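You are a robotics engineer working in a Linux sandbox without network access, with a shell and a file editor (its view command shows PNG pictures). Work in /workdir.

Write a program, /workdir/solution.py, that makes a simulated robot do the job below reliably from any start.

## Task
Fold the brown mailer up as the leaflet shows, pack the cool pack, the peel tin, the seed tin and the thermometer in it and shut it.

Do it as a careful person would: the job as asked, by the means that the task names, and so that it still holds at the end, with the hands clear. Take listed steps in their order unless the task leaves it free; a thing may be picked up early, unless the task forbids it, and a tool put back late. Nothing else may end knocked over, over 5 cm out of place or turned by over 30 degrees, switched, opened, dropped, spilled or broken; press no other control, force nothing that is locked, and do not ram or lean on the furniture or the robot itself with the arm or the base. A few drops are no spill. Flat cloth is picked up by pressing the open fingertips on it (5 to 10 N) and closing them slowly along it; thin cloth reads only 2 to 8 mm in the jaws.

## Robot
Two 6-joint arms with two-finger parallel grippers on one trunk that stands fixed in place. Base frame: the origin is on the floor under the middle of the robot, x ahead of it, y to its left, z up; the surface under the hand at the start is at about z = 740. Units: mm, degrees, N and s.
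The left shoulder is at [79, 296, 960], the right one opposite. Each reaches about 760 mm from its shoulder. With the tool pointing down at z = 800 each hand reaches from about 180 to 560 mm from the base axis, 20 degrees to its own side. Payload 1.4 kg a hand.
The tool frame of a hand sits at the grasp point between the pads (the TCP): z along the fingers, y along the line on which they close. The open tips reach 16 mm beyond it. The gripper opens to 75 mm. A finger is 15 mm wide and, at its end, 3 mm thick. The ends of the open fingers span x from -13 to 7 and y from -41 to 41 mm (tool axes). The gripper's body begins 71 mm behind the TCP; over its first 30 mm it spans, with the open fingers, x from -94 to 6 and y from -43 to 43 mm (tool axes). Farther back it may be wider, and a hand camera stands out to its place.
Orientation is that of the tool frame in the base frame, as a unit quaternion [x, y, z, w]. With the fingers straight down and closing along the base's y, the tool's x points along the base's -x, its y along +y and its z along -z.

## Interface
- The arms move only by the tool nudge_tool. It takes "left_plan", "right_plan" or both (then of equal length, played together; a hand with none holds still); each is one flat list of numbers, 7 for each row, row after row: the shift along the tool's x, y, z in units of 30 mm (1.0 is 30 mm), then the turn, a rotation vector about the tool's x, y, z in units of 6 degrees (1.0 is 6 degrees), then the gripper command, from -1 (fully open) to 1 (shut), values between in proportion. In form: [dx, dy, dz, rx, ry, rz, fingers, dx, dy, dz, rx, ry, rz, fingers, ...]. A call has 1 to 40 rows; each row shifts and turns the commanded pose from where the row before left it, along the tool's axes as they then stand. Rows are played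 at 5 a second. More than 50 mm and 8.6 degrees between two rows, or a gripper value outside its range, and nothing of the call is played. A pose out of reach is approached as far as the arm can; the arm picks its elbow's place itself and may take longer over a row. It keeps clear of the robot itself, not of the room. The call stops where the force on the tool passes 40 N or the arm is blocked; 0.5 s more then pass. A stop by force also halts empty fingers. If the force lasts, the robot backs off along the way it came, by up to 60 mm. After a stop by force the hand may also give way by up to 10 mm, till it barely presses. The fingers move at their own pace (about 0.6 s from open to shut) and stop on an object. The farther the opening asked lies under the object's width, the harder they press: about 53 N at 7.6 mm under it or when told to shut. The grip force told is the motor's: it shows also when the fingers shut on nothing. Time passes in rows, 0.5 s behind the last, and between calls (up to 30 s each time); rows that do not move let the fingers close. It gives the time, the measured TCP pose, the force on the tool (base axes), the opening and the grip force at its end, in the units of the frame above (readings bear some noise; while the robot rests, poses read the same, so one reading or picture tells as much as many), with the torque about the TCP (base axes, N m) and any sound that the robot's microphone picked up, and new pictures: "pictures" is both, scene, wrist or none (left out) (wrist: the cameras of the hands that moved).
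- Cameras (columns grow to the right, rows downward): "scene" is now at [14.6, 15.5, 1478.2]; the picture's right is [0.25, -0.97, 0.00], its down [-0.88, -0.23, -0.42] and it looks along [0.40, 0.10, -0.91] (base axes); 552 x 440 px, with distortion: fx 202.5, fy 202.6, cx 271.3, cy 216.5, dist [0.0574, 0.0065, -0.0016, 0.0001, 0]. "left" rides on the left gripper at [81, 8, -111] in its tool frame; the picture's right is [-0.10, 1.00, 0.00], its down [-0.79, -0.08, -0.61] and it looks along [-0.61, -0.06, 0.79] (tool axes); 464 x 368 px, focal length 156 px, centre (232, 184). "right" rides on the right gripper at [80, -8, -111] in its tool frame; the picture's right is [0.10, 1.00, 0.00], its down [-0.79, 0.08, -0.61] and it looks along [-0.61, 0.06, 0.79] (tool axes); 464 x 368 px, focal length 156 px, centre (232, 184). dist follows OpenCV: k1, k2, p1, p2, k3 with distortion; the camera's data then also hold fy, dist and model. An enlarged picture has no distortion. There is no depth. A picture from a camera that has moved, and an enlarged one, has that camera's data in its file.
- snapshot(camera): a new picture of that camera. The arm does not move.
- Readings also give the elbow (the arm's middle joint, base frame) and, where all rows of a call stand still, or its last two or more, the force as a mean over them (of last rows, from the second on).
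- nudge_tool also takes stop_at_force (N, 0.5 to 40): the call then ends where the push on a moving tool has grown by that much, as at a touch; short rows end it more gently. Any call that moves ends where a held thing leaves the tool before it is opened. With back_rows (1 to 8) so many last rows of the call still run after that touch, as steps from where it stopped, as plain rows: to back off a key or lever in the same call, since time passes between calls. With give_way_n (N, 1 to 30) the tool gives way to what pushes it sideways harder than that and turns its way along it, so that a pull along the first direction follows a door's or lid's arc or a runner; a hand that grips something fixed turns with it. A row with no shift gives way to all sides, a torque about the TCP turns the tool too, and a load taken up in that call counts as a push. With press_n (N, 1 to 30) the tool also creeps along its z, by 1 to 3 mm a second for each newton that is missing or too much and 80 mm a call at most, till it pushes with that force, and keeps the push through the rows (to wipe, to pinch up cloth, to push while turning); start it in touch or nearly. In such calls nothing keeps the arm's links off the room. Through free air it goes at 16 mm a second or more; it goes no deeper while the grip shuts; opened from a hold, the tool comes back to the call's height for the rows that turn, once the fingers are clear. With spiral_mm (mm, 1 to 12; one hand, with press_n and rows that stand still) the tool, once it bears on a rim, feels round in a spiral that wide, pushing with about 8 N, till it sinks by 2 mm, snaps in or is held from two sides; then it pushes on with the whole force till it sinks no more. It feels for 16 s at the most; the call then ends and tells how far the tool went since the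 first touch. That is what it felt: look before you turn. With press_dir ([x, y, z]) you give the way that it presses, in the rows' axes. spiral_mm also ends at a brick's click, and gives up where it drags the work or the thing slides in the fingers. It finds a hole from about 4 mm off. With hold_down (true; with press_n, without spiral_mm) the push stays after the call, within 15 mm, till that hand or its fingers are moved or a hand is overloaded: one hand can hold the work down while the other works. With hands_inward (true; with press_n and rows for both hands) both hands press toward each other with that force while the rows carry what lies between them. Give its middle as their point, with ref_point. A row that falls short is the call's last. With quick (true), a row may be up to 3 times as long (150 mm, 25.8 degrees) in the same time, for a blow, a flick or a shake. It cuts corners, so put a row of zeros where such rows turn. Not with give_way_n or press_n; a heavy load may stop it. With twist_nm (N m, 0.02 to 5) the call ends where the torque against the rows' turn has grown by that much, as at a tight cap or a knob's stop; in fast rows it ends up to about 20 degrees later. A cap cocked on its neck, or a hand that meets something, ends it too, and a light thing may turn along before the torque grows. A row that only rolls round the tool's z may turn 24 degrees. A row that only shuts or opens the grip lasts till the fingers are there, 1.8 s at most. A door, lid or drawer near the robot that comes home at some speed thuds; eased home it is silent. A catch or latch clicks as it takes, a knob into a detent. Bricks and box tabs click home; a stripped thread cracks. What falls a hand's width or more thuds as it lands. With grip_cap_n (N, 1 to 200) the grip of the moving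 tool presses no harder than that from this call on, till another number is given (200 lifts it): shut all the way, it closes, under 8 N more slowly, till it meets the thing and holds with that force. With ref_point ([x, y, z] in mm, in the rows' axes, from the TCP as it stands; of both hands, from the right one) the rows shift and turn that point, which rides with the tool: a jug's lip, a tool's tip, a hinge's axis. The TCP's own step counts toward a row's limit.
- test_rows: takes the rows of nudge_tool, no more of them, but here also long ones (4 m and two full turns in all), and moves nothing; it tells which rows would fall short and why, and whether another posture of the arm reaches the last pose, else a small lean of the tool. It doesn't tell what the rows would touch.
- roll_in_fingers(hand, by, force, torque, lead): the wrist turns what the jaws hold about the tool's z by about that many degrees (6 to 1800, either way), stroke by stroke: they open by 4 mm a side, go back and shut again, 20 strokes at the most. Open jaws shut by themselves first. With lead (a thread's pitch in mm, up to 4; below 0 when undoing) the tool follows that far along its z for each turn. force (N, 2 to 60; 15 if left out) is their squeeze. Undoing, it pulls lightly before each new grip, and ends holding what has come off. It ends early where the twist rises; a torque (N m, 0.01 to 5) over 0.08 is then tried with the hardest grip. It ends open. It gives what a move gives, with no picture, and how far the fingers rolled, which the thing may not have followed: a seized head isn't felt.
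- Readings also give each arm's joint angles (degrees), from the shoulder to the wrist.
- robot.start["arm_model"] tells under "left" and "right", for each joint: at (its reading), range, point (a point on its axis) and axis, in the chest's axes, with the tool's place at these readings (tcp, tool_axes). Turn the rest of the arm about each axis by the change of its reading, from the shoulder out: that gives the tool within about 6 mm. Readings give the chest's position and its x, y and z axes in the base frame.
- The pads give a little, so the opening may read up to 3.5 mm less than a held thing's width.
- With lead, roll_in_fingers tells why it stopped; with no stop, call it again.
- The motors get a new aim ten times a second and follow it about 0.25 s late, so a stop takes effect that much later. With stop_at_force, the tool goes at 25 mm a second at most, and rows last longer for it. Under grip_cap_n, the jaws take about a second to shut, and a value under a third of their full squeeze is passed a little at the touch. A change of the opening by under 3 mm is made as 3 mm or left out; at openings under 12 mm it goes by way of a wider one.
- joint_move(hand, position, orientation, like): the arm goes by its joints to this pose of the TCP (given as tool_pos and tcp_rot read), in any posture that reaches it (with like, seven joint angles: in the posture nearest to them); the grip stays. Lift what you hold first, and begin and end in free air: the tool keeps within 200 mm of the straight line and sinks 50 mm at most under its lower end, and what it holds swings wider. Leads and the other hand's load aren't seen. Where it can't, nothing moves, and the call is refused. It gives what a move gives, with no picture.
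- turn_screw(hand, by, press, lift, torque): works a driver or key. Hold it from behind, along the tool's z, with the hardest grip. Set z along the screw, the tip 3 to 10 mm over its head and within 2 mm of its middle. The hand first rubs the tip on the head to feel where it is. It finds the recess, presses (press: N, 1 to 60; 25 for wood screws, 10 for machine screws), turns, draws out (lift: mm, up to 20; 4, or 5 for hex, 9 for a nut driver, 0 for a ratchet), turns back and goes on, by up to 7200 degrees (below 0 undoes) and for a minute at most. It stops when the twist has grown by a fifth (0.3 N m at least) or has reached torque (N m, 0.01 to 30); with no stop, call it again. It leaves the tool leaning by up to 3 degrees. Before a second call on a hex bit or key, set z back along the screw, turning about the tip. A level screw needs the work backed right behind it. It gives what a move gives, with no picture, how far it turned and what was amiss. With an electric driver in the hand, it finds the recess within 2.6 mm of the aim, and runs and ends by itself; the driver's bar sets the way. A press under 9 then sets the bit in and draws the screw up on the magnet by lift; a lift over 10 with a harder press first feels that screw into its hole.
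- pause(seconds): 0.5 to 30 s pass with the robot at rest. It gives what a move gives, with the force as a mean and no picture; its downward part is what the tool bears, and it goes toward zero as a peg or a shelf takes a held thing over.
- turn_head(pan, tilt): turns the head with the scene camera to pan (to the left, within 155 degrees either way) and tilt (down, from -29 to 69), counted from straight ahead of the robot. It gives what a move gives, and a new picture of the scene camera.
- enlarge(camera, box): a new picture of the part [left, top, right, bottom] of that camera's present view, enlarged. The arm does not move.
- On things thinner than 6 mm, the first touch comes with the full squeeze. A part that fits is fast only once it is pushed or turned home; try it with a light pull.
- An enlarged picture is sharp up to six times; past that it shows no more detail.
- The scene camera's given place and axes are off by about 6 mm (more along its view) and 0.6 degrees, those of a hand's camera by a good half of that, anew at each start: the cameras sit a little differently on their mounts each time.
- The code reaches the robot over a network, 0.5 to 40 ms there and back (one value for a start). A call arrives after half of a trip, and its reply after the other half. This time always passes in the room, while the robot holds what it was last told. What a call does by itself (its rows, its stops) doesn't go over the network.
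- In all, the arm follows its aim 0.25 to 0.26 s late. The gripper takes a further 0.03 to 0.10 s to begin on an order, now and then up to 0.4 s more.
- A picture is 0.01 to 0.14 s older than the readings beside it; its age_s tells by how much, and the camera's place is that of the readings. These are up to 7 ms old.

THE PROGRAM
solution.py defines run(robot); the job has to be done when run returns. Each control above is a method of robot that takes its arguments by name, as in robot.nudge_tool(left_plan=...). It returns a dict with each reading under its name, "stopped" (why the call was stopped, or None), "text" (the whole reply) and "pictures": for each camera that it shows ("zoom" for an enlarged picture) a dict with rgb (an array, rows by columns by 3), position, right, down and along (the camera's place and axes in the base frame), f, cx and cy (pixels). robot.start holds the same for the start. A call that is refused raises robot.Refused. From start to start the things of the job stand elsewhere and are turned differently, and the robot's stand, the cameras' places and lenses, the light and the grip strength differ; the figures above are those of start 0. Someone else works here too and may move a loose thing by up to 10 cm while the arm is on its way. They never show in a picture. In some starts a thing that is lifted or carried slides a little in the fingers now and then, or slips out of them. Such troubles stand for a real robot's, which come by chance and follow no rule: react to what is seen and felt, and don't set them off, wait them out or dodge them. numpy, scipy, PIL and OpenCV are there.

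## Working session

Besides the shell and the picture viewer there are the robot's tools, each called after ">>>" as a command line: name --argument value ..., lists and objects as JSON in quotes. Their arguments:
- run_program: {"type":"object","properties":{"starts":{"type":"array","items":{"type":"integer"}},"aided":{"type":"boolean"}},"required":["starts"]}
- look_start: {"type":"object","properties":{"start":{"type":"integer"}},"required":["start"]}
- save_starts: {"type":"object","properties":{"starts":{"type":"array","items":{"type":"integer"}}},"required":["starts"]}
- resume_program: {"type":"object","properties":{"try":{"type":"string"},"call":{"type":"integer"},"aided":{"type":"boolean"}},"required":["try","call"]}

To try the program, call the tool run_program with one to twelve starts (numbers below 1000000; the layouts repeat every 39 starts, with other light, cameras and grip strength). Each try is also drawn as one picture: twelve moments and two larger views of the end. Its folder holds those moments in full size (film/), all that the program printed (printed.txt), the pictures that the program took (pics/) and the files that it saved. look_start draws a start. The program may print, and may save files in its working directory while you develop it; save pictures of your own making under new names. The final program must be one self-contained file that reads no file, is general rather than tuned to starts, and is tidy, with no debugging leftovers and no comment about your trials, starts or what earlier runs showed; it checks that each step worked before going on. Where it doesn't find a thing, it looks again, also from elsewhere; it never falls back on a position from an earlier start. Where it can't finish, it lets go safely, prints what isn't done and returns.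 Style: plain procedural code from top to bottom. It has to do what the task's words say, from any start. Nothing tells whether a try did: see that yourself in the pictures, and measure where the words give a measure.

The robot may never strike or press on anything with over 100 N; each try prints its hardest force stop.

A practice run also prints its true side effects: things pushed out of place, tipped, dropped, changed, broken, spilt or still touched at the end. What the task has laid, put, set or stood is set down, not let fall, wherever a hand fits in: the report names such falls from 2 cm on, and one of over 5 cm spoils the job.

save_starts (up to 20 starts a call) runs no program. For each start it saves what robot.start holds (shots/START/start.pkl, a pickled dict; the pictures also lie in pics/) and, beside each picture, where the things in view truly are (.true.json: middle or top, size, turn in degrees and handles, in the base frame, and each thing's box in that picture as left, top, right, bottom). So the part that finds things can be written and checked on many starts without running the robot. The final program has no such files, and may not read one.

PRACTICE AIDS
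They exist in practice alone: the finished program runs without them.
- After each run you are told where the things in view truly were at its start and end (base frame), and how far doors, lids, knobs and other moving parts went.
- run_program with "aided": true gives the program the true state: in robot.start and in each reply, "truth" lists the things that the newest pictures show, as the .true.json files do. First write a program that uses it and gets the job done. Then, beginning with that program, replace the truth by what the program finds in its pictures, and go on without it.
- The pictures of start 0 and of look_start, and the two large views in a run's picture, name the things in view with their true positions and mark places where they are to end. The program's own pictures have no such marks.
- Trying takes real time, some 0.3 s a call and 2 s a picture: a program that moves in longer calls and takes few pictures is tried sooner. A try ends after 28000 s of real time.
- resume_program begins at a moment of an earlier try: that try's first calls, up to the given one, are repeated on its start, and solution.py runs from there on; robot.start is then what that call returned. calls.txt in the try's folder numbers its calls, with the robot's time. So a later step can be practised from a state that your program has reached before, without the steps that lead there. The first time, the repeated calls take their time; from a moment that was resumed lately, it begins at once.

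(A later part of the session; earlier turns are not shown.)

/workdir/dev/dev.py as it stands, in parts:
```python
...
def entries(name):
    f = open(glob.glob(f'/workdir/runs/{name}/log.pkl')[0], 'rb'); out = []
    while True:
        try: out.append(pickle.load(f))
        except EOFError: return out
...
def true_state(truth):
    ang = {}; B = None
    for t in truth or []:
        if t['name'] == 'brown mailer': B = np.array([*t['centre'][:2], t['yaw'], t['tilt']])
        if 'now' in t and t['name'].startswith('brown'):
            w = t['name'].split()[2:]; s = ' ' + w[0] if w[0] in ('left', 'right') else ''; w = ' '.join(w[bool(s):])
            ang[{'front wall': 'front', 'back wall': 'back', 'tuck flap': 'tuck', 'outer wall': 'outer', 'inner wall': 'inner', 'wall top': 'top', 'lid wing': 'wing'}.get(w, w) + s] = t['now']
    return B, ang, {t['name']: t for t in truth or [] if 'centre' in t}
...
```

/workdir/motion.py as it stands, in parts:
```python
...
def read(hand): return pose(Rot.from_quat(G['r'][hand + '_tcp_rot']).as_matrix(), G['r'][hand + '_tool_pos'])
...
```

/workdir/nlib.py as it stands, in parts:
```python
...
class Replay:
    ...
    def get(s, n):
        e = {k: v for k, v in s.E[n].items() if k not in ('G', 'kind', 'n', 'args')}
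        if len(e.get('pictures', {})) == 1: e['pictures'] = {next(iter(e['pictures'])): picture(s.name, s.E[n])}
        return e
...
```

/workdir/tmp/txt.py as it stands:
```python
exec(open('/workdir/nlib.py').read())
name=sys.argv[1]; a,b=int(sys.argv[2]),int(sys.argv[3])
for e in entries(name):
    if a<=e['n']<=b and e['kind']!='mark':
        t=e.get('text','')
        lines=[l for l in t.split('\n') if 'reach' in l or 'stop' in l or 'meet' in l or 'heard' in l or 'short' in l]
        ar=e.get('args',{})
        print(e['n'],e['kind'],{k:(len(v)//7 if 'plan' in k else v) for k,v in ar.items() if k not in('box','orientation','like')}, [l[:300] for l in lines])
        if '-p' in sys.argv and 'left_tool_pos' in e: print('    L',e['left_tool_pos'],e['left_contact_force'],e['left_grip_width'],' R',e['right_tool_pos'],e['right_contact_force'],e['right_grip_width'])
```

```bash
cd /workdir && cat src/h_sides.py src/i_lid.py src/z_run.py
```

```text
# ---------------------------------------------------------------- the ears and the side walls
# From here on the front wall faces the robot; s is 1 for the right side and -1 for the left.

HAND = {1: 'right', -1: 'left'}
FRONT = np.array([0, -1, 0])


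def hold_floor(s):
    """The other hand holds the mailer down for work on side s."""
    hold(HAND[-s], rot([0, 1, 0], -14 * s) @ axes([0, sn(22), -cs(22)], FRONT), (-37 * s, -12, CARD), 20)


def from_side(s, lean, yaw):
    """Fingers that point in from side s, turned by yaw toward the back."""
    return axes([-s * sn(lean) * cs(yaw), sn(lean) * sn(yaw), -cs(lean)], FRONT)


def fold_ear(s, wall):
    hand, e, W = HAND[s], PANELS[wall][2][1], frames(G['folds'])[wall]
    ear = wall + ' ear' + END[s]
    first, clear, yaws = (-20, 8, [8, 40]) if wall == 'back' else (min(fold(ear), -14), 18, [0, 10])

    def way(angle, r=28, force=0, z=20, off=0):
        along, away = np.array([s * cs(angle), 0, sn(angle)]), np.array([s * sn(angle), 0, -cs(angle)])
        p = xf(W, [90 * s, (56.5 + z) * e, 1.4] + r * along + (7 + off) * away)
        F = [-force * s * sn(min(angle, 90)), -force * e * cs(min(angle, 90)), 0]
        return at_mailer(from_side(s, 57, np.interp(angle, [30, 145], yaws)), [*p[:2], z], TIP, F)

    travel({hand: way(first, 80, 0, 45, clear)})
    drive({hand: [way(first, r, 0, 20, clear) for r in (60, 40)] + [way(a, 38 - a / 9, .5 + a / 70) for a in range(0, 101, 20)]
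           + [way(120, 30, 2.5), way(135, 36, 3.5), way(146, 42, 4.5)]}, 12)
    call('pause', seconds=6)
    dbg(peek('ear'))
    drive({hand: [way(125, 32), way(95), way(75, off=25, z=25), way(75, off=60, z=55)]}, 20)
    G['folds'][ear] = 85


def straighten(s, wall):
    """Pushes the front or back wall upright again by its end."""
    e = PANELS[wall][2][1]

    def way(u, off, z=34, force=0):
        return at_mailer(from_side(s, 60, -8 if e > 0 else 20), [u * s, (64.5 + off) * e, z], TIP, [0, -force * e, 0])

    travel({HAND[s]: way(150, 20, 55)})
    drive({HAND[s]: [way(120, 20), way(83, 20), way(83, -3, force=2)]}, 12, settle=1)
    drive({HAND[s]: [way(83, 12), way(150, 12, 55)]}, 20)
    G['folds'][wall] = 85


def at_side(s, r, z, lean, F=(0, 0), w=0, tip=0):
    """The inner fingertip r outside the side wall's crease and z over the table; or the point so far inward of it."""
    R = rot([0, s, 0], lean) @ axes([0, sn(20), -cs(20)], FRONT)
    return at_mailer(R, [(93.2 + r) * s, -14, z], (0, -(w / 2 + tip) * s * np.sign(R[0, 1]), 16), [s * F[0], 0, F[1]], w)


def on_inner(s, outer, top, inner, d, lean, force=0, w=0, tip=3):
    """A fingertip on the inner wall, d from its crease, when the side's three creases are folded by these angles."""
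    angles = np.cumsum([outer, top, inner, -90])
    r, z = np.array([cs(angles), sn(angles)]) @ [58.1, 6.8, d, 1.4]
    return at_side(s, r, 1.4 + z, lean, (-force * cs(angles[3]), -force * sn(angles[3])), w, tip)


def crease_side(s):
    """Lifts the side by its inner wall, and then pushes close to the narrow top, which would else stay unfolded."""
    hand = HAND[s]
    travel({hand: at_side(s, 150, 50, 55)})
    drive({hand: [at_side(s, r, 11, 55, tip=3) for r in (132, 104)]}, 10)
    drive({hand: [on_inner(s, a, 0, 20 + .3 * a, 37 + a / 15, 60, 1 + a / 50) for a in (10, 25, 40, 55, 70, 50, 25)]}, 15)
    dbg(peek('rest'))
    drive({hand: [on_inner(s, a, 0, 20, 11, 60, a / 30, 25) for a in (20, 40, 60, 75, 88)]}, 12)
    dbg(peek('up'))
    drive({hand: [on_inner(s, 90, a, 25 + a / 4, 11 + a / 40, 56 - a / 2, 4 + a / 16, 25, 3 - a / 28) for a in (20, 40, 60, 80)]}, 4, 4, 2)
    dbg(sh('top', hand), peek('top'))
    drive({hand: [on_inner(s, 90, 35, 15, 13, 35, 0, 25), on_inner(s, 65, 20, 15, 13, 50, 0, 30), at_side(s, 50, 90, 55, w=70)]}, 12)
    dbg(peek('rest'))


def roll_side(s):
    """One finger raises and backs the outer wall, the other rolls the inner wall over the ears until its tabs are home."""
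    hand = HAND[s]

    def backing(outer, lean, w):
        return at_side(s, 46 * cs(outer) + 1.4 * sn(outer), 46 * sn(outer), lean, (-outer / 30, 0), w, -w)

    def rolling(angle, d, lean, force):
        return at_side(s, d * cs(angle), 61.5 + d * sn(angle), lean, (0, -force), (1 - d * cs(angle)) / cs(lean))

    travel({hand: drawn_back(backing(35, 58, 70), 40)})
    drive({hand: [backing(*a) for a in ((35, 58, 70), (55, 58, 70), (72, 55, 66), (89, 50, 60))]}, 12)
    dbg(peek('up'))
    drive({hand: [rolling(*a) for a in ((153, 43, 44, 2), (170, 40, 32, 4), (195, 41, 18, 4), (222, 44, 4, 3))]}, 6, 4)
    dbg(peek('222'))
    drive({hand: [rolling(*a) for a in ((232, 41, 0, 0), (240, 36, 0, 0))]}, 4, 4, 1)
    dbg(sh('240', hand), peek('240'))
    drive({hand: at_side(s, -8.2, 36, 0, w=9.6)}, 1.5, settle=2)  # rising, for the tabs ride over the floor
    dbg(sh('shut', hand), peek('shut'))
    drive({hand: stay(hand, w=0)}, settle=2)
    drive({hand: stay(hand)}, settle=3, grip_cap_n=16)  # a light grip is only to be had by way of a hard one
    dbg(sh('cap', hand), peek('cap'))
    drive({hand: [at_side(s, -8.2, z, 0, (0, -force), tip=4.8) for z, force in ((30, 8), (27, 14), (24, 19), (21, 22))]}, 1, settle=2)
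    dbg(sh('seat', hand), peek('seat'))
    drive({hand: [stay(hand, F=np.zeros(3), w=18), at_side(s, -18, 27, 0, w=30)]}, 10, settle=2, grip_cap_n=200)
    drive({hand: at_side(s, -18, 85, 0, w=30)})
    G['folds'].update({'outer' + END[s]: 90, 'top' + END[s]: 85, 'inner' + END[s]: 95})


def press_home(s):
    """Presses on the top of a rolled side wall, which drives its tabs through their slots."""
    hand = HAND[s]
    travel({hand: at_side(s, -5, 85, 0)}, settle=2)
    drive({hand: [at_side(s, -5, 66, 0), at_side(s, -5, 62, 0, (0, -17))]}, 5, settle=1)
    bear(hand, 23)
    dbg(sh('press', hand), peek('press'))
    drive({hand: at_side(s, -5, 110, 0)})
# ---------------------------------------------------------------- the lid

def lid_frames(lid, tuck=0):
    return frames({'back': 89, 'lid': lid, 'tuck': tuck})


def at_wing(s, lid, angle, w, r=40, off=0):
    """The side's hand astride the lid's edge, one fingertip behind the wing when that is folded by the angle."""
    R, depth = axes([-s * sn(62) * cs(5), -cs(62), -sn(62) * sn(5)], FRONT), 3.5 + off
    p = [s * (82.2 + r * cs(angle) + depth * sn(angle)), 178, 1.4 + r * sn(angle) - depth * cs(angle)]
    return moved(goal(R, p, (0, (w / 2 + 1.5) * np.sign(R[2, 1]), 16), w=w), G['B'] @ lid_frames(lid)['lid'])


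def at_tuck(s, lid, tuck, w, off=0, force=0):
    """The side's hand astride the tuck flap, pushing down along the lid."""
    lean, F = 58 if s < 0 else 38, lid_frames(lid, max(tuck, 13 - lid))  # the arm cannot reach round from behind
    g = drawn_back(goal(axes([-s * sn(lean), -cs(lean), 0], FRONT), [18 * s, 240, 1.4], w=w), off)
    return dict(moved(g, G['B'] @ F['tuck']), F=-force * (G['B'] @ F['lid'])[:3, 1])


def at_front(s, z, w):
    return at_mailer(aim(42, 90 + 90 * s), [58 * s, -57, z], w=w)


def take_lid(s):
    """The hand of side s takes the front wall, and the other hand the tuck flap."""
    hand, holder, lid, tuck = HAND[s], HAND[-s], fold('lid'), fold('tuck')
    travel({holder: [above(stay(holder, w=70), 260), at_tuck(-s, lid, tuck, 70, 85)], hand: at_front(s, 95, 40)})
    drive({holder: at_tuck(-s, lid, tuck, 70), hand: at_front(s, 42, 40)}, 20)
    drive({holder: at_tuck(-s, lid, tuck, 0), hand: at_front(s, 42, 0)}, settle=3)
    dbg(sh('top', holder))
    if width(holder) < 1:
        raise Stopped('the tuck flap is not in the fingers')


def leave_lid(s, tuck):
    hand, holder = HAND[s], HAND[-s]
    drive({holder: at_tuck(-s, 5, tuck, 0)}, 15)
    drive({holder: at_tuck(-s, 5, tuck, 70), hand: stay(hand, w=40)}, settle=2)
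    drive({holder: at_tuck(-s, 5, tuck, 70, 70), hand: drawn_back(stay(hand), 70, 10)})
    G['folds'].update(lid=0, tuck=tuck)


def fold_wing(s):
    """While the other hand keeps the lid upright, squeezes the wing flat on it so that it springs back square."""
    hand, holder, tuck = HAND[s], HAND[-s], fold('tuck')
    take_lid(s)
    drive({holder: [at_tuck(-s, a, tuck, 0, 0, f) for a, f in zip(np.linspace(fold('lid'), 13, 4), (0, 4, 10, 18))]}, 15)
    drive({hand: at_front(s, 42, 40)}, settle=1)
    drive({hand: drawn_back(at_front(s, 42, 40), 80, 10)})
    G['folds']['lid'] = 10
    look({'lid': (2, 18)})
    lid = fold('lid')
    travel({hand: [moved(at_wing(s, lid, 0, 50, 130, -60), shift(20 * UP)), at_wing(s, lid, 0, 50, 85, 14)]})
    drive({hand: [at_wing(s, lid, 0, 50, 40, 12)] + [at_wing(s, lid, a, 50 + a / 7) for a in (0, 20, 40, 60, 80, 100, 115)]}, 12)
    drive({hand: [at_wing(s, lid, a, 40 * sn(a) + 3.5) for a in (120, 135, 150, 160)]}, 8, settle=2)
    call('pause', seconds=7)
    dbg(peek('wing'))
    drive({hand: [at_wing(s, lid, a, 40 * sn(a) + 8) for a in (140, 120, 100)]
           + [at_wing(s, lid, 80, 55), at_wing(s, lid, 80, 55, off=50)]}, 15)
    G['folds']['wing' + END[s]] = 92
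    leave_lid(s, tuck)


def fold_tuck():
    """Sets the tuck flap's crease."""
    take_lid(-1)
    first = (fold('lid') + 4, fold('tuck') + 10)
    drive({'right': [at_tuck(1, *a, 0) for a in (first, (8, 40), (0, 62), (-10, 83), (-20, 100))]}, 12, 5, settle=2)
    dbg(peek('tuck'))
    drive({'right': [at_tuck(1, *a, 0) for a in ((-10, 80), (5, 60), (22, 50))]}, 12, 5)
    leave_lid(-1, 50)


def lid_from_side():
    """Measures the lid and the tuck flap with the left hand's camera; from above they hide in the mailer's outline."""
    travel({'left': at_mailer(axes([sn(40), 0, -cs(40)], FRONT), [-140, 65, 165])}, settle=1)
    p = hand_view('left')
    G['folds'] = fit_mailer(p, evidence(p), G['B'], G['folds'], {'lid': (-20, 92), 'tuck': (0, 110)})[1]
    dbg(report('side', ['lid', 'tuck']))
    go_home('left')
    return fold('lid')


def tucking(lid, tuck, force=0, off=0, slack=0):
    """The right hand astride the lid's front crease: the near fingertip on the tuck flap, the far one on the lid."""
    F, lean = lid_frames(lid, tuck), lid - 27 + max(116 - tuck, 0) / 3
    R = axes([0, sn(lean), -cs(lean)], [1, 0, 0]) @ rot([0, -1, 0], 38)
    near, side = xf(F['tuck'], [0, 224 + np.interp(tuck, [50, 85], [39, 35]), -off]), np.sign(R[1, 1])
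    w = min(xf(inv(F['lid']), near)[2] / -(side * R[:, 1] @ F['lid'][:3, 2]) + slack, 66)
    return at_mailer(R, near, (6, -side * w / 2, 16), -force * F['lid'][:3, 1], w)


def on_lid(lid, force=0, off=0):
    """The left hand's fingertips on the lid."""
    F, R = lid_frames(lid)['lid'], axes([sn(35), 0, -cs(35)], FRONT)
    return at_mailer(R, xf(F, [-50, 186, -off]), lowest(R), force * F[:3, 2])


def hold_side_wall():
    hold('left', axes([sn(40), 0, -cs(40)], FRONT), (-90, -8, 60), 25, 60)


def open_lid():
    """Pushes a half shut lid upright again, with a fingertip between the wing and the tuck flap."""
    def way(lid, u, depth):
        return at_mailer(from_side(1, 68, 0), xf(lid_frames(lid)['lid'], [u, 227, depth]))

    lid = fold('lid')
    hold_side_wall()
    travel({'right': [above(stay('right', w=0), 170), way(lid, 130, 30)]})
    drive({'right': [way(lid, 64, 30)] + [way(a, 64, 14) for a in np.linspace(lid, -17, 6)]}, 15)
    dbg(sh('open', 'right'), peek('open'))
    drive({'right': [way(-5, 64, 14), way(8, 64, 30), way(8, 150, 30)]}, 20)
    let_go('left', 60, 40)
    G['folds']['lid'] = 5


def tuck_in():
    """Pinches the tuck flap in and brings it down behind the front wall; the left hand takes the lid over."""
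    lid, tuck = fold('lid'), fold('tuck')
    hold_side_wall()
    travel({'right': [above(stay('right'), 260), drawn_back(tucking(lid, tuck, 0, 12, 35), 50)]})
    drive({'right': [tucking(lid, tuck, 0, off, 35) for off in (12, 0)]}, 15)
    drive({'right': [tucking(max(a, lid), *more) for a, *more in
                     ((14, 58, 2, 0, 30), (19, 74, 4, 0, 22), (21, 90, 6, 0, 14), (22, 105, 7, 0, 8), (23, 118, 8, 0, 4), (25, 125, 5, 0, -4))]}, 8, 4, 1)
    dbg(sh('pinch', 'right'), peek('pinch'))
    if gap(where('right'), stay('right')['T'])[0] > 11 or not .5 < G['reply']['right_finger_force'] < 20:
        raise Stopped('the tuck flap has not folded')
    let_go('left', 70, 10)
    dbg(sh('alone', 'right'), peek('alone'))
    drive({'right': [tucking(a, 125, 1 + (a < 40), 0, -4) for a in (35, 50, 60, 68)]}, 8, 4)
    dbg(sh('68', 'right'), peek('68'))
    travel({'left': drawn_back(on_lid(68), 40)})
    drive({'left': [on_lid(68, 0, 10), on_lid(72, 5)]}, 8, settle=1)
    drive({'right': [tucking(70, 104, 0, 2, 22), drawn_back(tucking(70, 104, 0, 6, 22), 70)]}, 8, 4)
    dbg(sh('free', 'left'), peek('free'))


def press_lid(lid):
    drive({'left': [on_lid(a, force) for a, force in ((lid, 5), (90, 6), (90, 13))]}, 6)
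    go_home('right')
    call('pause', seconds=4)
    dbg(sh('90', 'left'), peek('90'))
    drive({'left': [on_lid(90, 0, off) for off in (5, 70)]}, 15)
    G['folds'].update(lid=90, tuck=90)


def shut_lid():
    """Does what the lid needs next, by how it stands."""
    lid = fold('lid')
    if lid > 64:
        travel({'left': [above(stay('left', w=0), 170), drawn_back(on_lid(lid), 40)]})
        press_lid(lid)
    elif lid > 24:
        open_lid()
    elif fold('tuck') < 38:
        fold_tuck()
    else:
        tuck_in()
        press_lid(80)
# ---------------------------------------------------------------- the job

def until(what, done, act, free=None, tries=4):
    """Does a step and looks at what came of it, until it is done."""
    dbg(mark(what))
    for tried in range(tries + 1):
        try:
            if tried:
                look(free)
            if done():
                return
            if tried < tries:
                dbg(tried and say('AGAIN', what))
                act()
                go_home()
        except Stopped as why:
            dbg(say('FAILED', what, why))
            if not withdraw():
                raise Unfinished(f'{what}: {why}') from None
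    raise Unfinished(what)


def begin():
    """Finds the table and the blank, and calibrates on it."""
    go_home(out=480)
    head = call('turn_head', pan=0, tilt=60)['pictures']['scene']
    G['head'] = dict(head, pose=camera(head), size=np.array(head['rgb'].shape[1::-1]))
    p = overview()
    survey_table(p)
    search_mailer(p, 180)
    look()
    until('finding out where the hands are', lambda: G['rounds'], lambda: calibrate(FIRST_VIEWS))


def lay_out():
    """Moves the things out of the way and slides the blank crosswise before the robot."""
    s = 1 if abs(wrapped(place_of(G['B'])[2])) < 90 else -1
    target = flat(max(350, G['edge'] + 75), -60 * s, 90 - 90 * s)
    swept = np.concatenate([xf(on_the_way(G['B'], target, t), card_points({}, 27))[:, :2] for t in np.linspace(0, 1, 9)])
    go_home(out=480)
    p = overview()
    for name in THINGS:
        G['things'][name] = np.r_[fit_thing(p, name, (460, 0), (290, 620))[0], 0]
    for name in THINGS:
        find(name)

    def aside(name):
        place = G['things'][name]
        near = norm([place[0] - 60, abs(place[1]) - 300]) < 560
        return near and abs(place[1]) > 345 and norm(swept - place[:2], axis=1).min() > 40 + THINGS[name][0] / 2

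    for name in sorted(THINGS, key=lambda name: -abs(G['things'][name][1])):
        until(f'moving the {name} aside', lambda: find(name) or aside(name), lambda: park(name, swept), tries=5)
    until('sliding the blank into place', lambda: lies_at(target, 20, 7), lambda: slide(target), tries=10)
    until('finding out where the hands are', lambda: len(G['rounds']) > 1, lambda: calibrate(SECOND_VIEWS))


def long_walls():
    lid_hand = 'left' if near_side()[0] < 0 else 'right'
    until('lifting the front wall', lambda: fold('front') > 13, lambda: pinch_up(OTHER[lid_hand], 'front', 35, 58), {'front': (0, 45)}, 6)
    until('lifting the tuck flap', lambda: fold('tuck') > 15, lambda: pinch_up(lid_hand, 'tuck', 0, 52.5), {'tuck': (0, 60)}, 6)
    until('folding the back wall up', lambda: fold('back') > 79, lambda: raise_back(lid_hand),
          {'back': (0, 100), 'lid': (-45, 45), 'tuck': (0, 60)})
    until('folding the front wall up', lambda: fold('front') > 83, lambda: raise_front(OTHER[lid_hand]),
          {'front': (10, 100), 'back': (65, 100), 'lid': (-45, 20)})
    target = flat(max(390, G['edge'] + 75), 0, -90)
    until('turning the mailer to face the robot', lambda: lies_at(target, 18, 6), lambda: draw_round(lid_hand, target),
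          {'front': (65, 100), 'back': (65, 100), 'lid': (-45, 20), 'tuck': (0, 60), 'front ear left': (-50, 0), 'front ear right': (-50, 0)})


def ears(s):
    names = {wall: wall + ' ear' + END[s] for wall in ('back', 'front')}

    def act():
        hold_floor(s)
        for wall, name in names.items():
            if fold(name) < 72:
                fold_ear(s, wall)
        go_home(HAND[s])
        let_go(HAND[-s])

    until(f'folding the{END[s]} ears in', lambda: min(map(fold, names.values())) >= 72, act,
          {'front': (60, 100), 'back': (60, 100), 'lid': (-45, 20), **dict.fromkeys(names.values(), (-50, 110))})


def side(s):
    outer, top, inner = (name + END[s] for name in ('outer', 'top', 'inner'))
    until(f'lifting the{END[s]} inner wall', lambda: fold(inner) > 12, lambda: pinch_up(HAND[s], inner, 10, 55.4, 32, 20), {inner: (0, 45)}, 6)

    def act():
        hold_floor(s)
        for wall in 'back', 'front':
            if fold(wall) < 84:
                straighten(s, wall)
        if fold(outer) < 35:
            crease_side(s)
        roll_side(s)
        press_home(s)
        go_home(HAND[s])
        let_go(HAND[-s])

    until(f'folding the{END[s]} side wall', lambda: fold(outer) > 82 and fold(top) + fold(inner) > 165, act,
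          {'front': (70, 100), 'back': (70, 100), 'lid': (-45, 20), outer: (0, 92), top: (0, 95), inner: (0, 105)})


def packing():
    for name, u, base in (('cool pack', -32, None), ('peel tin', 32, None), ('seed tin', 0, 'peel tin'), ('thermometer', 0, 'cool pack')):
        def packed():
            find(name)
            P = xf(inv(G['B']), placed(outline(name, 0, 0), G['things'][name][None, :3])[0])
            clear = abs(P[:, 0]).max() < 76 and -48 < P[:, 1].min() and P[:, 1].max() < 60  # of the wings and the tuck flap
            return clear and G['laid'] == name or name in G['packed']

        until(f'packing the {name}', packed, lambda: pack(name, u, base), tries=6)
        G['packed'].add(name)


def closing():
    for s in END:
        wing = 'wing' + END[s]
        until(f'folding the{END[s]} wing', lambda: fold(wing) > 82, lambda: fold_wing(s), {'lid': (-45, 40), 'tuck': (0, 60), wing: (0, 120)})
    until('folding the tuck flap', lambda: fold('tuck') > 38, fold_tuck, {'lid': (-30, 40), 'tuck': (0, 80)})
    until('shutting the lid', lambda: lid_from_side() > 85, shut_lid, {'lid': (-10, 91), 'tuck': (0, 100)}, 9)


STEPS = {'finding the mailer': begin, 'laying it out': lay_out, 'the front and back walls': long_walls,
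         'the right ears': lambda: ears(1), 'the left ears': lambda: ears(-1),
         'the right side wall': lambda: side(1), 'the left side wall': lambda: side(-1),
         'packing': packing, 'shutting the mailer': closing}


def run(robot):
    G.update(robot=robot, reply=robot.start, eye=np.eye(4), B=flat(400, 0, 0), folds={}, things={}, packed=set(),
             laid=None, rounds=[], ends=[], dips={})
    dbg(log('start', robot.start))
    for hand in SIDE:
        G[hand] = dict(goal=goal(np.eye(3), UP, w=75), errors=np.zeros(21), trailing=np.zeros(6))
        take_stock(hand)
    for i, step in enumerate(STEPS.values()):
        try:
            step()
        except (Stopped, Unfinished) as why:
            withdraw()
            print(f'Gave up at {why}. Not done:', ', '.join(list(STEPS)[i:]))
            return
    print('The mailer is folded, packed and shut.')
```

```bash
cd /workdir && cat runs/111_start25/say.txt | head -60; ls runs/111_start25 runs/111_start25/pics | head -80; cat dev/dev.py
```

```text
6 look [ 495.  146. -152.] err [  7.7 -11.3  -0.3] tilt 0 
6 MARK finding out where the hands are t=6
31 look [ 495.  146. -152.] err [  8.4 -10.6  -0.3] tilt 0 
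32 calibrated 8 4 cost 36 eye [ -5.  -10.4   9.2] [-0.7 -0.4 -0. ] [-0.7 -0.5  0.1 -1.6 -1.   2. ] [ 0.3 -0.3 -0.2 -2.7  1.   2.6]
36 look [ 493.  156. -152.] err [ 5.8 -1.4 -0.1] tilt 0 
41 cool pack [494. 366.  33.   0.] true [490.0, 368.0, 749.0] -148.0 0
42 peel tin [602. 350.   0.   0.] true [598.0, 354.0, 749.0] -67.0 0
43 seed tin [ 367. -354.    0.    0.] true [360.0, -350.0, 749.0] -57.0 0
44 thermometer [ 495. -179.   -2.    0.] true [488.0, -176.0, 748.0] -2.0 0
44 MARK moving the cool pack aside t=55
45 cool pack [494. 366.  34.   0.] true [490.0, 368.0, 749.0] -148.0 0
45 grip cool pack ('left', np.float64(33.6), 0, 30, 75)
47 near [-4.5  2.5  1.4] 1.71
49 holds l [ -98.3 -190.1   11.6] miss [-1.4 -0.6 -0.9] F [ 5.6 -1.5  1.6] w 49.8 ff 28.9
52 in hand [8.4 0.5] 1.40 49.8
53 down l [ -36.8 -262.3   11.1] miss [ 1.9 -0.6  0.1] F [ 2.3 -0.4  6.6] w 49.8 ff 29.6
59 look [ 493.  156. -152.] err [ 5.8 -1.4 -0.1] tilt 0 
60 cool pack score 0.44
65 cool pack [409. 402.  -2.   0.] true [403.0, 404.0, 749.0] 178.0 0
65 MARK moving the seed tin aside t=85
66 seed tin [ 367. -354.    0.    0.] true [360.0, -350.0, 749.0] -57.0 0
66 MARK moving the peel tin aside t=85
67 peel tin [602. 350.   0.   0.] true [598.0, 354.0, 749.0] -67.0 0
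67 MARK moving the thermometer aside t=85
68 thermometer [ 494. -178.   -1.    0.] true [488.0, -176.0, 748.0] -2.0 0
68 grip thermometer ('right', np.float64(-1.4), 0, 30, 60)
70 near [-3.9 -1.  -1.2] 1.69
72 holds r [160.1 294.3  10.4] miss [ 1.3 -0.7 -2.1] F [-0.  -0.1  1.7] w 31.4 ff 28.7
75 in hand [3.3 0.9] 1.54 31.4
76 down r [311.5 503.2  10.7] miss [ 1.6 -1.  -0.3] F [ 0.8 -1.   5.2] w 31.4 ff 29.1
82 look [ 493.  156. -152.] err [ 5.8 -1.4 -0.1] tilt 0 
83 thermometer score 0.00
88 thermometer [ 460. -437.    0.    0.] true [452.0, -433.0, 748.0] 0.0 0
88 MARK sliding the blank into place t=114
runs/111_start25:
L000_left.png
L000_right.png
L000_scene.png
L004_scene.png
L005_zoom.png
L006_zoom.png
L008_left.png
L010_left.png
L011_zoom.png
L013_left.png
L014_zoom.png
L016_left.png
L020_right.png
L022_right.png
L023_zoom.png
L025_right.png
L026_zoom.png
L028_right.png
L031_zoom.png
L032_zoom.png
L036_zoom.png
L040_zoom.png
L041_zoom.png
L042_zoom.png
L043_zoom.png
L044_zoom.png
L045_zoom.png
L047_left.png
L052_left.png
L059_zoom.png
L060_zoom.png
L064_zoom.png
L065_zoom.png
L066_zoom.png
L067_zoom.png
L068_zoom.png
L070_right.png
L075_right.png
L082_zoom.png
L083_zoom.png
L087_zoom.png
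L088_zoom.png
calls.txt
film
film.png
log.pkl
pics
printed.txt
say.txt
solution.py

runs/111_start25/pics:
000_left.json
000_left.png
000_right.json
000_right.png
000_scene.json
000_scene.png
004_scene.json
004_scene.png
005_zoom.json
005_zoom.png
006_zoom.json
006_zoom.png
009_left.json
009_left.png
011_left.json
011_left.png
012_zoom.json
012_zoom.png
015_left.json
015_left.png
016_zoom.json
016_zoom.png
018_left.json
018_left.png
023_right.json
023_right.png
026_right.json
import pickle, glob, time, sys
np.set_printoptions(precision=1, suppress=True, linewidth=170)
LOG = [0]
def dbg(*a): pass
def say(*a):
    if DRY or PEEK or a[0] in ('FAILED', 'STOPPED', 'AGAIN'): print(LOG[0] - 1, *a)
    if not DRY: print(LOG[0] - 1, *a, file=open('say.txt', 'a'))
def strip(b):
    if isinstance(b, dict): return {x: strip(y) for x, y in b.items() if x not in ('rgb', 'robot', 'arm_model') and not callable(y)}
    return b
def log(kind, r, **k):
    d = strip(r); d.update(k, kind=kind, n=LOG[0], G=strip({a: b for a, b in G.items() if a != 'reply'}))
    if not DRY:
        for c, p in r.get('pictures', {}).items(): cv2.imwrite(f'L{LOG[0]:03d}_{c}.png', p['rgb'][..., ::-1])
        pickle.dump(d, open('log.pkl', 'ab'))
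    LOG[0] += 1
    if r.get('truth'): TRUTH[:] = r['truth']
    if r.get('stopped'): say('STOPPED', r['stopped'][:80])
    if r.get('heard'): say('heard', r['heard'])
DRY = False; TRUTH = []
def mark(tag):
    LOG[0] -= 1; log('mark', dict(G['reply'], pictures={}, stopped=None, heard=None, truth=None), tag=tag); say('MARK', tag, 't=%.0f' % G['reply']['time'])
def entries(name):
    f = open(glob.glob(f'/workdir/runs/{name}/log.pkl')[0], 'rb'); out = []
    while True:
        try: out.append(pickle.load(f))
        except EOFError: return out
def picture(name, e):
    c, p = next(iter(e['pictures'].items())); p = dict(p)
    p['rgb'] = cv2.imread(glob.glob(f"/workdir/runs/{name}/L{e['n']:03d}_{c}.png")[0])[..., ::-1].copy(); return p
def resume(robot, name, n):
    L = [e for e in entries(name) if e['n'] <= n]
    G.update(L[-1]['G']); G['robot'] = robot
    G['reply'] = robot.start if 'left_tool_pos' in robot.start else [e for e in L if 'left_tool_pos' in e][-1]
    LOG[0] = n; log('start', G['reply'])
def true_state(truth):
    ang = {}; B = None
    for t in truth or []:
        if t['name'] == 'brown mailer': B = np.array([*t['centre'][:2], t['yaw'], t['tilt']])
        if 'now' in t and t['name'].startswith('brown'):
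            w = t['name'].split()[2:]; s = ' ' + w[0] if w[0] in ('left', 'right') else ''; w = ' '.join(w[bool(s):])
            ang[{'front wall': 'front', 'back wall': 'back', 'tuck flap': 'tuck', 'outer wall': 'outer', 'inner wall': 'inner', 'wall top': 'top', 'lid wing': 'wing'}.get(w, w) + s] = t['now']
    return B, ang, {t['name']: t for t in truth or [] if 'centre' in t}
def short(k): return ''.join(w[0] for w in k.split()[:-1]) + k.split()[-1][0].upper() if ' ' in k else k
def report(tag, names=None):
    B, ang, _ = true_state(TRUTH); b = place_of(G['B'])
    off = '' if B is None else 'err %s tilt %d' % (np.array([*(b - B[:3])[:2], wrapped(b[2] - B[2])]), B[3])
    say(tag, b.round(), off, ' '.join(f"{short(k)}:{G['folds'].get(k, 0):.0f}" + (f'/{ang[k]:.0f}' if k in ang else '') for k in PANELS
                                      if (names is None or k in names) and abs(G['folds'].get(k, 0)) + abs(ang.get(k, 0)) > 3 or abs(G['folds'].get(k, 0) - ang.get(k, G['folds'].get(k, 0))) > 8))
def report_item(name):
    t = true_state(TRUTH)[2].get(name); p = G['things'].get(name)
    say(name, p if p is None else p.round(), *([] if t is None else ['true', t['centre'], t['yaw'], t['tilt']]))
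def sh(tag, hand):
    g = stay(hand); Bi = inv(G['B']); p = xf(Bi @ where(hand), g['point'])
    say(tag, hand[0], p, 'miss', p - xf(Bi @ g['T'], g['point']), 'F', Bi[:3, :3] @ G['reply'][hand + '_contact_force'], 'w', width(hand), 'ff', G['reply'][hand + '_finger_force'])
def peek(tag=''):
    if not PEEK: return
    zoom(xf(G['B'], [0, 20, 50]), 230); B, ang, _ = true_state(TRUTH)
    say('peek', tag, B, ' '.join(f'{short(n)}:{a:.0f}' for n, a in sorted(ang.items()) if abs(a) > 1.5))
PEEK = False
SPLIT = [False]
_drive = drive
def drive(ways, *a, **k):
    if not SPLIT[0] or k.get('by_joints'): return _drive(ways, *a, **k)
    ways = {h: w if isinstance(w, list) else [w] for h, w in ways.items()}
    SPLIT[0] = False
    try:
        for i in range(max(map(len, ways.values()))):
            _drive({h: w[min(i, len(w) - 1)] for h, w in ways.items()}, *a, **k)
            zoom(xf(G['B'], [0, 60, 40]), 260); B, ang, _ = true_state(TRUTH); h = list(ways)[0]; g = stay(h); Bi = inv(G['B']); p = xf(Bi @ where(h), g['point'])
            say(h[0], p.round(), 'miss', (p - xf(Bi @ g['T'], g['point'])).round(), 'F', (Bi[:3, :3] @ G['reply'][h + '_contact_force']).round(), 'w %.0f ff %.0f' % (width(h), G['reply'][h + '_finger_force']),
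                B, ' '.join(f'{short(n)}:{a:.0f}' for n, a in sorted(ang.items()) if n in WATCH), 'd %.0f off %.0f' % tuple(xf(inv(lid_frames(ang.get('lid', 0), ang.get('tuck', 0))['tuck']), p)[1:] - [224, 0]))
    finally: SPLIT[0] = True
WATCH = ['back', 'lid', 'tuck']
```

```bash
cd /workdir && grep -n "" runs/111_start31/say.txt | sed -n 1,200p | cut -c1-220 | tail -130
```

```text
37:91 look [353. -57.   0.] err [-6.4 -3.9 -0.7] tilt 0 
38:91 MARK finding out where the hands are t=125
39:120 look [353. -57.   0.] err [-6.1 -3.6 -0.7] tilt 0 
40:121 calibrated 8 8 cost 83 eye [ 1.1 -2.4  8.5] [-0.7  0.4  0.7] [-0.1  0.2 -0.2 -0.5 -1.6  0.7] [-0.5  0.  -0.   2.5  0.6 -0.8]
41:125 look [352. -58.   0.] err [-6.9 -5.1 -0.9] tilt 0 
42:125 MARK lifting the front wall t=174
43:128 pinch -3.7 r [-38.2 -90.1  -0.1] miss [-3.2 -4.7 -1.5] F [ 3.3 -3.3 19.8] w 57.5 ff 12.0
44:132 tilted 40 50.3
45:140 look [351. -66.   1.] err [-6.7 -5.1 -0.3] tilt 0 front:16/16
46:140 MARK lifting the tuck flap t=202
47:143 pinch -3.7 l [ -3.1 253.6  -0.7] miss [-3.1  3.4 -2.1] F [ 3.4 -0.1 15.4] w 51.7 ff 7.7
48:147 tilted 40 48.3
49:149 STOPPED stopped in row 6 (left hand): the held thing left the tool; the commanded pose i
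50:156 look [353. -63.   2.] err [-6.7 -5.4 -0.3] tilt 0 tuck:18/19
51:156 MARK folding the back wall up t=232
52:181 look [352. -71.   2.] err [-6.9 -4.8 -0.9] tilt 0 back:85 lid:-25/-25 tuck:14/17
53:181 MARK folding the front wall up t=287
54:182 TILTED left 16
55:191 TILTED left 16
56:197 look [352. -68.   2.] err [-6.4 -4.4 -0.8] tilt 0 front:89/91 back:85 lid:-25/-25 feR:-13/-28 feL:-13/-28
57:197 MARK turning the mailer to face the robot t=336
58:197 TILTED left 18
59:208 look [390.   6. -90.] err [-6.6 -5.  -1. ] tilt 0 front:90 back:80 lid:-27 tuck:17 feR:-28/-28 feL:-30/-28
60:208 MARK folding the right ears in t=364
61:217 STOPPED stopped in row 18 (left hand): the force on the tool passed its limit at 40 N (t
62:217 FAILED folding the right ears in stopped in row 18 (left hand): the force on the tool passed its limit at 40 N (the readings are from after the stop); the commanded pose is now the measured one
63:225 look [415.  29. -79.] err [-5.9 -5.3 -0.3] tilt 0 front:93 back:76 lid:-26 feR:3/4 beR:82
64:225 AGAIN folding the right ears in
65:239 look [415.  28. -79.] err [-6.7 -5.6 -0.3] tilt 0 front:85 back:76 lid:-27 feR:82/86 beR:83
66:239 MARK folding the left ears in t=441
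67:246 TILTED left 16
68:247 TILTED left 6
69:257 look [426.  15. -77.] err [-6.7 -5.9 -0.3] tilt 0 front:83 back:75 lid:-25 feL:76/76 beL:83/86
70:257 MARK lifting the right inner wall t=493
71:260 pinch -3.7 r [190.6 -15.1  -1.6] miss [ 4.9 -5.1 -3. ] F [ 1.7 -0.3 19.9] w 50.3 ff 9.2
72:263 tilted 32 42.2
73:271 look [425.   8. -77.] err [-7.4 -5.5 -1.3] tilt 0 iR:15/13
74:271 MARK folding the right side wall t=526
75:274 TILTED right 28
76:275 TILTED right 26
77:275 TILTED right 24
78:275 TILTED right 16
79:276 TILTED right 20
80:276 TILTED right 26
81:285 top r [ 79.7 -15.8  52.1] miss [ 4.6 -1.8 -2.2] F [-0.9  2.2  6.4] w 25.8 ff 1.6
82:290 240 r [ 75.6 -13.6  30.7] miss [0.4 0.4 0.4] F [ 1.8 -2.3 -3. ] w 18.4 ff 15.3
83:291 STOPPED stopped in row 8 (right hand): the held thing left the tool; the commanded pose 
84:292 shut r [ 87.1 -15.4  34.3] miss [ 2.1 -1.4 -1.7] F [-2.4  7.6 -7.4] w 9.2 ff 5.3
85:294 cap r [ 87.3 -15.7  34.3] miss [ 2.3 -1.7 -1.7] F [-2.3  7.2 -2. ] w 8.8 ff 18.3
86:295 heard click, click
87:295 seat r [ 88.1 -18.2  14.1] miss [ 3.1 -4.2 -6.9] F [ 0.7 -1.2 17.4] w 9.2 ff 15.3
88:299 press r [ 87.9 -19.5  58.5] miss [-0.3 -5.5 -3.5] F [ 1.  -1.6 19.6] w 0.0 ff 41.6
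89:307 look [427.   9. -76.] err [-7.2 -5.5 -1.3] tilt 0 front:91 back:88 lid:-27 oR:88/90 tR:84/93 iR:94/87
90:307 MARK lifting the left inner wall t=598
91:310 pinch -3.7 l [-192.9  -15.8   -1.2] miss [-7.1 -5.8 -2.6] F [-5.  -4.3 25.6] w 51.0 ff 10.6
92:313 tilted 32 46.2
93:321 look [423.  13. -76.] err [-7.1 -5.7 -0.4] tilt 0 tR:84/92 iL:13/13
94:321 MARK folding the left side wall t=635
95:329 top l [-78.9 -14.   50. ] miss [-3.8 -0.  -4.4] F [ 0.5 -0.4  5.4] w 25.8 ff 1.8
96:334 240 l [-74.2 -13.   30.8] miss [1.  1.  0.4] F [ 2.5  2.5 -2.3] w 20.7 ff 11.0
97:335 STOPPED stopped in row 8 (left hand): the held thing left the tool; the commanded pose i
98:336 shut l [-86.5 -12.3  36.4] miss [-1.5  1.7  0.4] F [-0.5 -1.3 -0.6] w 8.8 ff 22.8
99:338 cap l [-86.5 -12.   36.4] miss [-1.5  2.   0.4] F [-3.9 -4.6 -0.2] w 8.8 ff 18.3
100:339 heard click, click
101:339 seat l [-87.8 -12.7  14.8] miss [-2.8  1.3 -6.2] F [ 0.7  0.2 17.3] w 9.2 ff 15.5
102:343 press l [-93.1 -15.   59.8] miss [-4.9 -1.  -2.2] F [-2.5 -2.7 25.6] w 0.0 ff 41.3
103:351 look [424.  14. -76.] err [-7.4 -5.9 -0.4] tilt 0 front:91 back:89 lid:-25 feL:76/90 oL:89/90 tL:84/85 iL:94/94
104:351 MARK packing the cool pack t=696
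105:352 cool pack [594. 398.  88.   0.] true [598.0, 411.0, 749.0] 89.0 0
106:352 grip cool pack ('left', np.float64(76.0), -12, 40, 75)
107:354 near [-3.5  1.4  0. ] 1.69
108:356 holds l [-334.5  252.3   11.2] miss [ 0.7 -0.2 -1.3] F [0.6 0.2 2.9] w 50.3 ff 31.0
109:359 in hand [-19.6  -2.7] 1.05 49.6
110:360 down l [-31.3  28.2  15.5] miss [0.7 3.5 1.7] F [ 0.2 -2.4  5.8] w 49.6 ff 27.9
111:366 COVER -0.66
112:371 look [ 342. -195.  -10.] err [-9.5 -7.8 -0.4] tilt 0 front:91/89 back:89 lid:-25 tuck:17 feR:82/90 beR:83/90 oR:88/90 tR:84/92 iR:94/87 feL:76/90 beL:83 oL:89/90 tL:84/85 iL:94/94
113:372 cool pack [450.  51.  14.   0.] true [463.0, 59.0, 749.0] 14.0 0
114:372 AGAIN packing the cool pack
115:372 grip cool pack ('right', np.float64(13.8), 0, 25, 75)
116:374 near [0. 4. 9.] 0.44
117:374 FAILED packing the cool pack the thing is no longer there
118:382 COVER 0.77
119:382 look [268. -85. -47.] err [-80.5  36.2 -61.4] tilt 68 front:91/89 back:89/90 lid:-25 tuck:17/22 feR:82/90 beR:83 oR:88 tR:84 iR:94/87 feL:76/90 beL:83/90 oL:89/90 tL:84/85 iL:94/94
120:383 cool pack score 1.05
121:383 cool pack [463.  72. 109.   0.] true [463.0, 59.0, 749.0] 14.0 0
122:383 AGAIN packing the cool pack
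123:383 grip cool pack None
124:383 grip cool pack ('left', np.float64(289.0), 0, 30, 75)
125:385 near [-10.6 -18.  -94.8] 1.39
126:387 holds l [ 23.1 229.9  11.1] miss [ 0.5  0.1 -1.4] F [3.9 0.7 4. ] w 49.6 ff 26.4
127:387 TILTED left 6
128:387 TILTED left 12
129:390 in hand [ 4.  -0.1] 1.67 49.6
130:391 down l [-335.8  445.6    9.8] miss [-0.7 -2.4 -1.2] F [-0.9 -0.7  6.6] w 49.6 ff 26.2
131:397 COVER 0.66
132:402 COVER 0.72
133:402 look [298. -59. -27.] err [-82.5  -5.1 -78.4] tilt 63 front:91/90 back:89 lid:-25 tuck:17/22 feR:82 beR:83 oR:88 tR:84 iR:94 feL:76/90 beL:83/90 oL:89/90 tL:84/85 iL:94/94 wL:0/27
134:403 cool pack [372. 460.  -1.   0.] true [377.0, 465.0, 749.0] 0.0 0
135:403 AGAIN packing the cool pack
136:403 grip cool pack None
137:403 grip cool pack ('left', np.float64(-1.0), 0, 30, 75)
138:405 near [-12.    3.1   0.2] 1.72
139:407 holds l [-184.8  491.    13.2] miss [ 2.  -0.9  0.7] F [-0.4 -0.2  1.3] w 49.6 ff 31.1
140:410 in hand [-3.4  3. ] 1.25 49.6
141:411 down l [-171.8  500.3   12.2] miss [-1.2 -1.7  1.2] F [-0.5  0.7  8.3] w 49.6 ff 31.1
142:417 COVER 0.77
143:417 look [276. -48. -25.] err [-93.5  -1.3 -75.4] tilt 76 front:91/90 back:89 lid:-25 tuck:17/22 feR:82 beR:83 oR:88/90 tR:84/92 iR:94 feL:76/90 beL:83/90 oL:89/90 tL:84/85 iL:94/94
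144:418 cool pack score 0.42
145:423 cool pack [388. 460.   2.   0.] true [394.0, 464.0, 749.0] 3.0 0
146:423 AGAIN packing the cool pack
147:423 grip cool pack None
148:423 grip cool pack ('left', np.float64(2.0), 0, 30, 75)
149:425 near [-9.9  2.9  0. ] 1.72
150:427 holds l [-127.5  504.6   10.6] miss [-0.2 -0.5 -1.9] F [ 0.4 -1.5  1.5] w 49.6 ff 31.1
151:430 in hand [-3.4  1.5] 1.33 49.6
152:431 down l [-128.6  505.7   10.1] miss [-0.9 -2.  -0.9] F [-2.2 -1.8  9.1] w 49.6 ff 30.3
153:437 COVER 0.78
154:437 look [274. -47. -26.] err [-94.5  -0.  -76. ] tilt 76 front:91/90 back:89 lid:-25 tuck:17/22 feR:82 beR:83 oR:88/90 tR:84/92 iR:94 feL:76/90 beL:83/90 oL:89/90 tL:84/85 iL:94/94
155:438 cool pack score 0.50
156:443 cool pack [386. 462.   0.   0.] true [394.0, 466.0, 749.0] 1.0 0
157:443 AGAIN packing the cool pack
158:443 grip cool pack None
159:443 grip cool pack ('left', np.float64(0.0), 0, 30, 75)
160:445 near [-9.7  2.9 -0.8] 1.72
161:447 holds l [-132.6  503.4   10.3] miss [-0.3 -1.2 -2.2] F [-0.6 -0.6  2.4] w 0.0 ff 40.5
162:447 FAILED packing the cool pack a bad grip
163:455 COVER 0.79
164:455 look [273. -46. -25.] err [-96.    0.7 -75.2] tilt 76 front:91/90 back:89 lid:-25 tuck:17/22 feR:82 beR:83 oR:88/90 tR:84/92 iR:94 feL:76/90 beL:83/90 oL:89/90 tL:84/85 iL:94/94
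165:456 cool pack score 0.00
166:461 cool pack [448. 417.  -6.   0.] true [455.0, 422.0, 749.0] -4.0 0
```

```bash
cd /workdir && sed -i 's/, *G\[.*adrift.*\]//' tmp/tr.py; cat tmp/tr.py; python3 tmp/txt.py 111_start31 357 365 | cut -c1-400; cat mont.py; cat nlib.py | head -60
```

```text
exec(open('/workdir/nlib.py').read())
name=sys.argv[1]; a,b=int(sys.argv[2]),int(sys.argv[3]); h=sys.argv[4]
for e in entries(name):
    if a<=e['n']<=b and e['kind']!='mark' and 'left_tool_pos' in e:
        G.update(e['G']); G['reply']=e; g=stay(h)
        print(e['n'],e['kind'][:6],len(e.get('args',{}).get(h+'_plan',[]))//7,'goal',g['T'][:3,3],'where',where(h)[:3,3]-g['T'][:3,3],'sent')
357 nudge_tool {'left_plan': 16} ['stops so far: 1, the hardest at 40 N']
358 pause {'seconds': 0.5} ['stops so far: 1, the hardest at 40 N']
359 snapshot {'camera': 'left'} []
360 nudge_tool {'left_plan': 10} ['stops so far: 1, the hardest at 40 N']
361 nudge_tool {'left_plan': 3, 'grip_cap_n': 200} ['stops so far: 1, the hardest at 40 N']
362 nudge_tool {'left_plan': 6} ['stops so far: 1, the hardest at 40 N']
363 nudge_tool {'left_plan': 9, 'right_plan': 9} ['stops so far: 1, the hardest at 40 N']
364 joint_move {'hand': 'left', 'position': [293.9496362940747, 315.22375972581494, 905.6528799255927]} ['stops so far: 1, the hardest at 40 N']
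365 joint_move {'hand': 'right', 'position': [299.90476922790845, -308.12222471774714, 911.9118254529542]} ['stops so far: 1, the hardest at 40 N']
import sys,cv2,numpy as np
# usage: mont.py out cols scale [r] files...
out=sys.argv[1];cols=int(sys.argv[2]);sc=float(sys.argv[3]);fs=sys.argv[4:]
rot=False
if fs[0]=='r': rot=True;fs=fs[1:]
ims=[]
for f in fs:
    im=cv2.imread(f)
    if rot: im=im[::-1,::-1].copy()
    im=cv2.resize(im,None,fx=sc,fy=sc,interpolation=cv2.INTER_AREA if sc<1 else cv2.INTER_CUBIC)
    cv2.putText(im,f.split('/')[-1][:-4],(3,14),0,0.5,(0,255,255),1)
    ims.append(im)
h=max(i.shape[0] for i in ims);w=max(i.shape[1] for i in ims)
rows=(len(ims)+cols-1)//cols
M=np.zeros((rows*h,cols*w,3),np.uint8)
for k,i in enumerate(ims): M[k//cols*h:k//cols*h+i.shape[0],k%cols*w:k%cols*w+i.shape[1]]=i
cv2.imwrite(out,M)
import glob
for f in sorted(glob.glob('/workdir/src/*.py')) + ['/workdir/dev/dev.py']: exec(compile(open(f).read(), f, 'exec'))
exec(open('/workdir/top.py').read().split("if __name__")[0])
DRY = True
class Replay:
    """Serves the logged replies in order."""
    def __init__(s, name):
        s.name = name; s.E = {e['n']: e for e in entries(name) if e['kind'] != 'mark'}; s.start = s.get(min(s.E)); s.n = min(s.E)
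    def get(s, n):
        e = {k: v for k, v in s.E[n].items() if k not in ('G', 'kind', 'n', 'args')}
        if len(e.get('pictures', {})) == 1: e['pictures'] = {next(iter(e['pictures'])): picture(s.name, s.E[n])}
        return e
    def __getattr__(s, a):
        def f(**k):
            s.n += 1
            while s.E[s.n]['kind'] != a: s.n += 1
            return s.get(s.n)
        return f
def at(name, n, E=None):
    """G as it was at a call, and that call's picture."""
    E = E or entries(name); L = [e for e in E if e['n'] <= n and e['kind'] != 'mark']
    G.update(L[-1]['G']); G['reply'] = [e for e in L if 'left_tool_pos' in e][-1]; TRUTH[:] = L[-1].get('truth') or []; LOG[0] = n + 1
    if not L[-1].get('pictures'): return
    p = picture(name, L[-1]); c = L[-1]['args']['camera']
    return dict(p, pose=camera(p) @ G['eye'] if c == 'scene' else where(c) @ mount(c, G[c]['errors']))
def draw(p, B, folds, im=None, col=(0, 255, 0)):
    im = p['rgb'][..., ::-1].copy() if im is None else im
    for T, loop in zip(frames(folds).values(), LOOPS): cv2.polylines(im, [np.int32(project(p, xf(B @ T, loop)) * 16)], True, col, 1, cv2.LINE_AA, 4)
    return im
def montage(ims, cols, scale=1, out='/workdir/tmp/m.png'):
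    h, w = max(i.shape[0] for i in ims), max(i.shape[1] for i in ims); ims = [cv2.copyMakeBorder(i, 0, h - i.shape[0], 0, w - i.shape[1], 0) for i in ims]
    ims += [ims[0] * 0] * (-len(ims) % cols)
    cv2.imwrite(out, cv2.resize(np.vstack([np.hstack(ims[i:i + cols]) for i in range(0, len(ims), cols)]), None, fx=scale, fy=scale, interpolation=cv2.INTER_AREA))
```

```bash
cd /workdir && python3 mont.py tmp/m.png 3 1 runs/111_start31/L351_zoom.png runs/111_start31/L354_left.png runs/111_start31/L359_left.png runs/111_start31/L366_zoom.png runs/111_start31/L371_zoom.png runs/111_start31/L225_zoom.png; python3 - <<'E'
exec(open('/workdir/nlib.py').read())
for e in entries('111_start31'):
    if 351<=e['n']<=366 and e.get('truth'):
        B,ang,th=true_state(e['truth']); print(e['n'],e['kind'],B,{k:(t['centre'],t['yaw']) for k,t in th.items() if k=='cool pack'}, e.get('left_contact_force'))
    elif 351<=e['n']<=366: print(e['n'],e['kind'], e.get('left_contact_force'), e.get('left_tool_pos'))
E
```

```text
351 enlarge [431.  20. -76.   0.] {'cool pack': ([598.0, 411.0, 749.0], 89.0)} None
351 mark [2.3, 0.1, -0.3] [295.5, 316.5, 905.8]
352 enlarge [431.  20. -76.   0.] {'cool pack': ([598.0, 411.0, 749.0], 89.0)} None
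353 nudge_tool [431.  20. -76.   0.] {'cool pack': ([598.0, 411.0, 749.0], 89.0)} [-12.2, 2.1, 0.3]
354 snapshot [431.  20. -76.   0.] {'cool pack': ([598.0, 411.0, 749.0], 89.0)} None
355 nudge_tool [431.  20. -76.   0.] {'cool pack': ([598.0, 411.0, 749.0], 89.0)} [-1.0, -0.8, 2.4]
356 nudge_tool [431.  20. -76.   0.] {'cool pack': ([599.0, 413.0, 749.0], 80.0)} [0.3, -0.5, 2.9]
357 nudge_tool [356. -99.  -9.   0.] {'cool pack': ([438.0, 52.0, 829.0], 14.0)} [-3.3, 3.9, 0.1]
358 pause [356. -99.  -9.   0.] {'cool pack': ([437.0, 53.0, 828.0], 14.0)} [-5.3, 4.5, -0.1]
359 snapshot [356. -99.  -9.   0.] {'cool pack': ([437.0, 53.0, 828.0], 14.0)} None
360 nudge_tool [ 353. -178.  -10.   22.] {'cool pack': ([463.0, 59.0, 750.0], 14.0)} [-2.3, -0.8, 5.8]
361 nudge_tool [ 352. -180.  -10.   23.] {'cool pack': ([463.0, 59.0, 749.0], 14.0)} [0.6, -1.2, 0.9]
362 nudge_tool [ 351. -187.  -10.    0.] {'cool pack': ([463.0, 59.0, 749.0], 14.0)} [1.2, 0.3, -2.2]
363 nudge_tool [ 351. -187.  -10.    0.] {'cool pack': ([463.0, 59.0, 749.0], 14.0)} [4.0, -0.2, 0.3]
364 joint_move [ 351. -187.  -10.    0.] {'cool pack': ([463.0, 59.0, 749.0], 14.0)} [1.1, -0.7, 2.2]
365 joint_move [ 351. -187.  -10.    0.] {'cool pack': ([463.0, 59.0, 749.0], 14.0)} [1.1, 0.2, 1.7]
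366 enlarge [ 351. -187.  -10.    0.] {'cool pack': ([463.0, 59.0, 749.0], 14.0)} None
```

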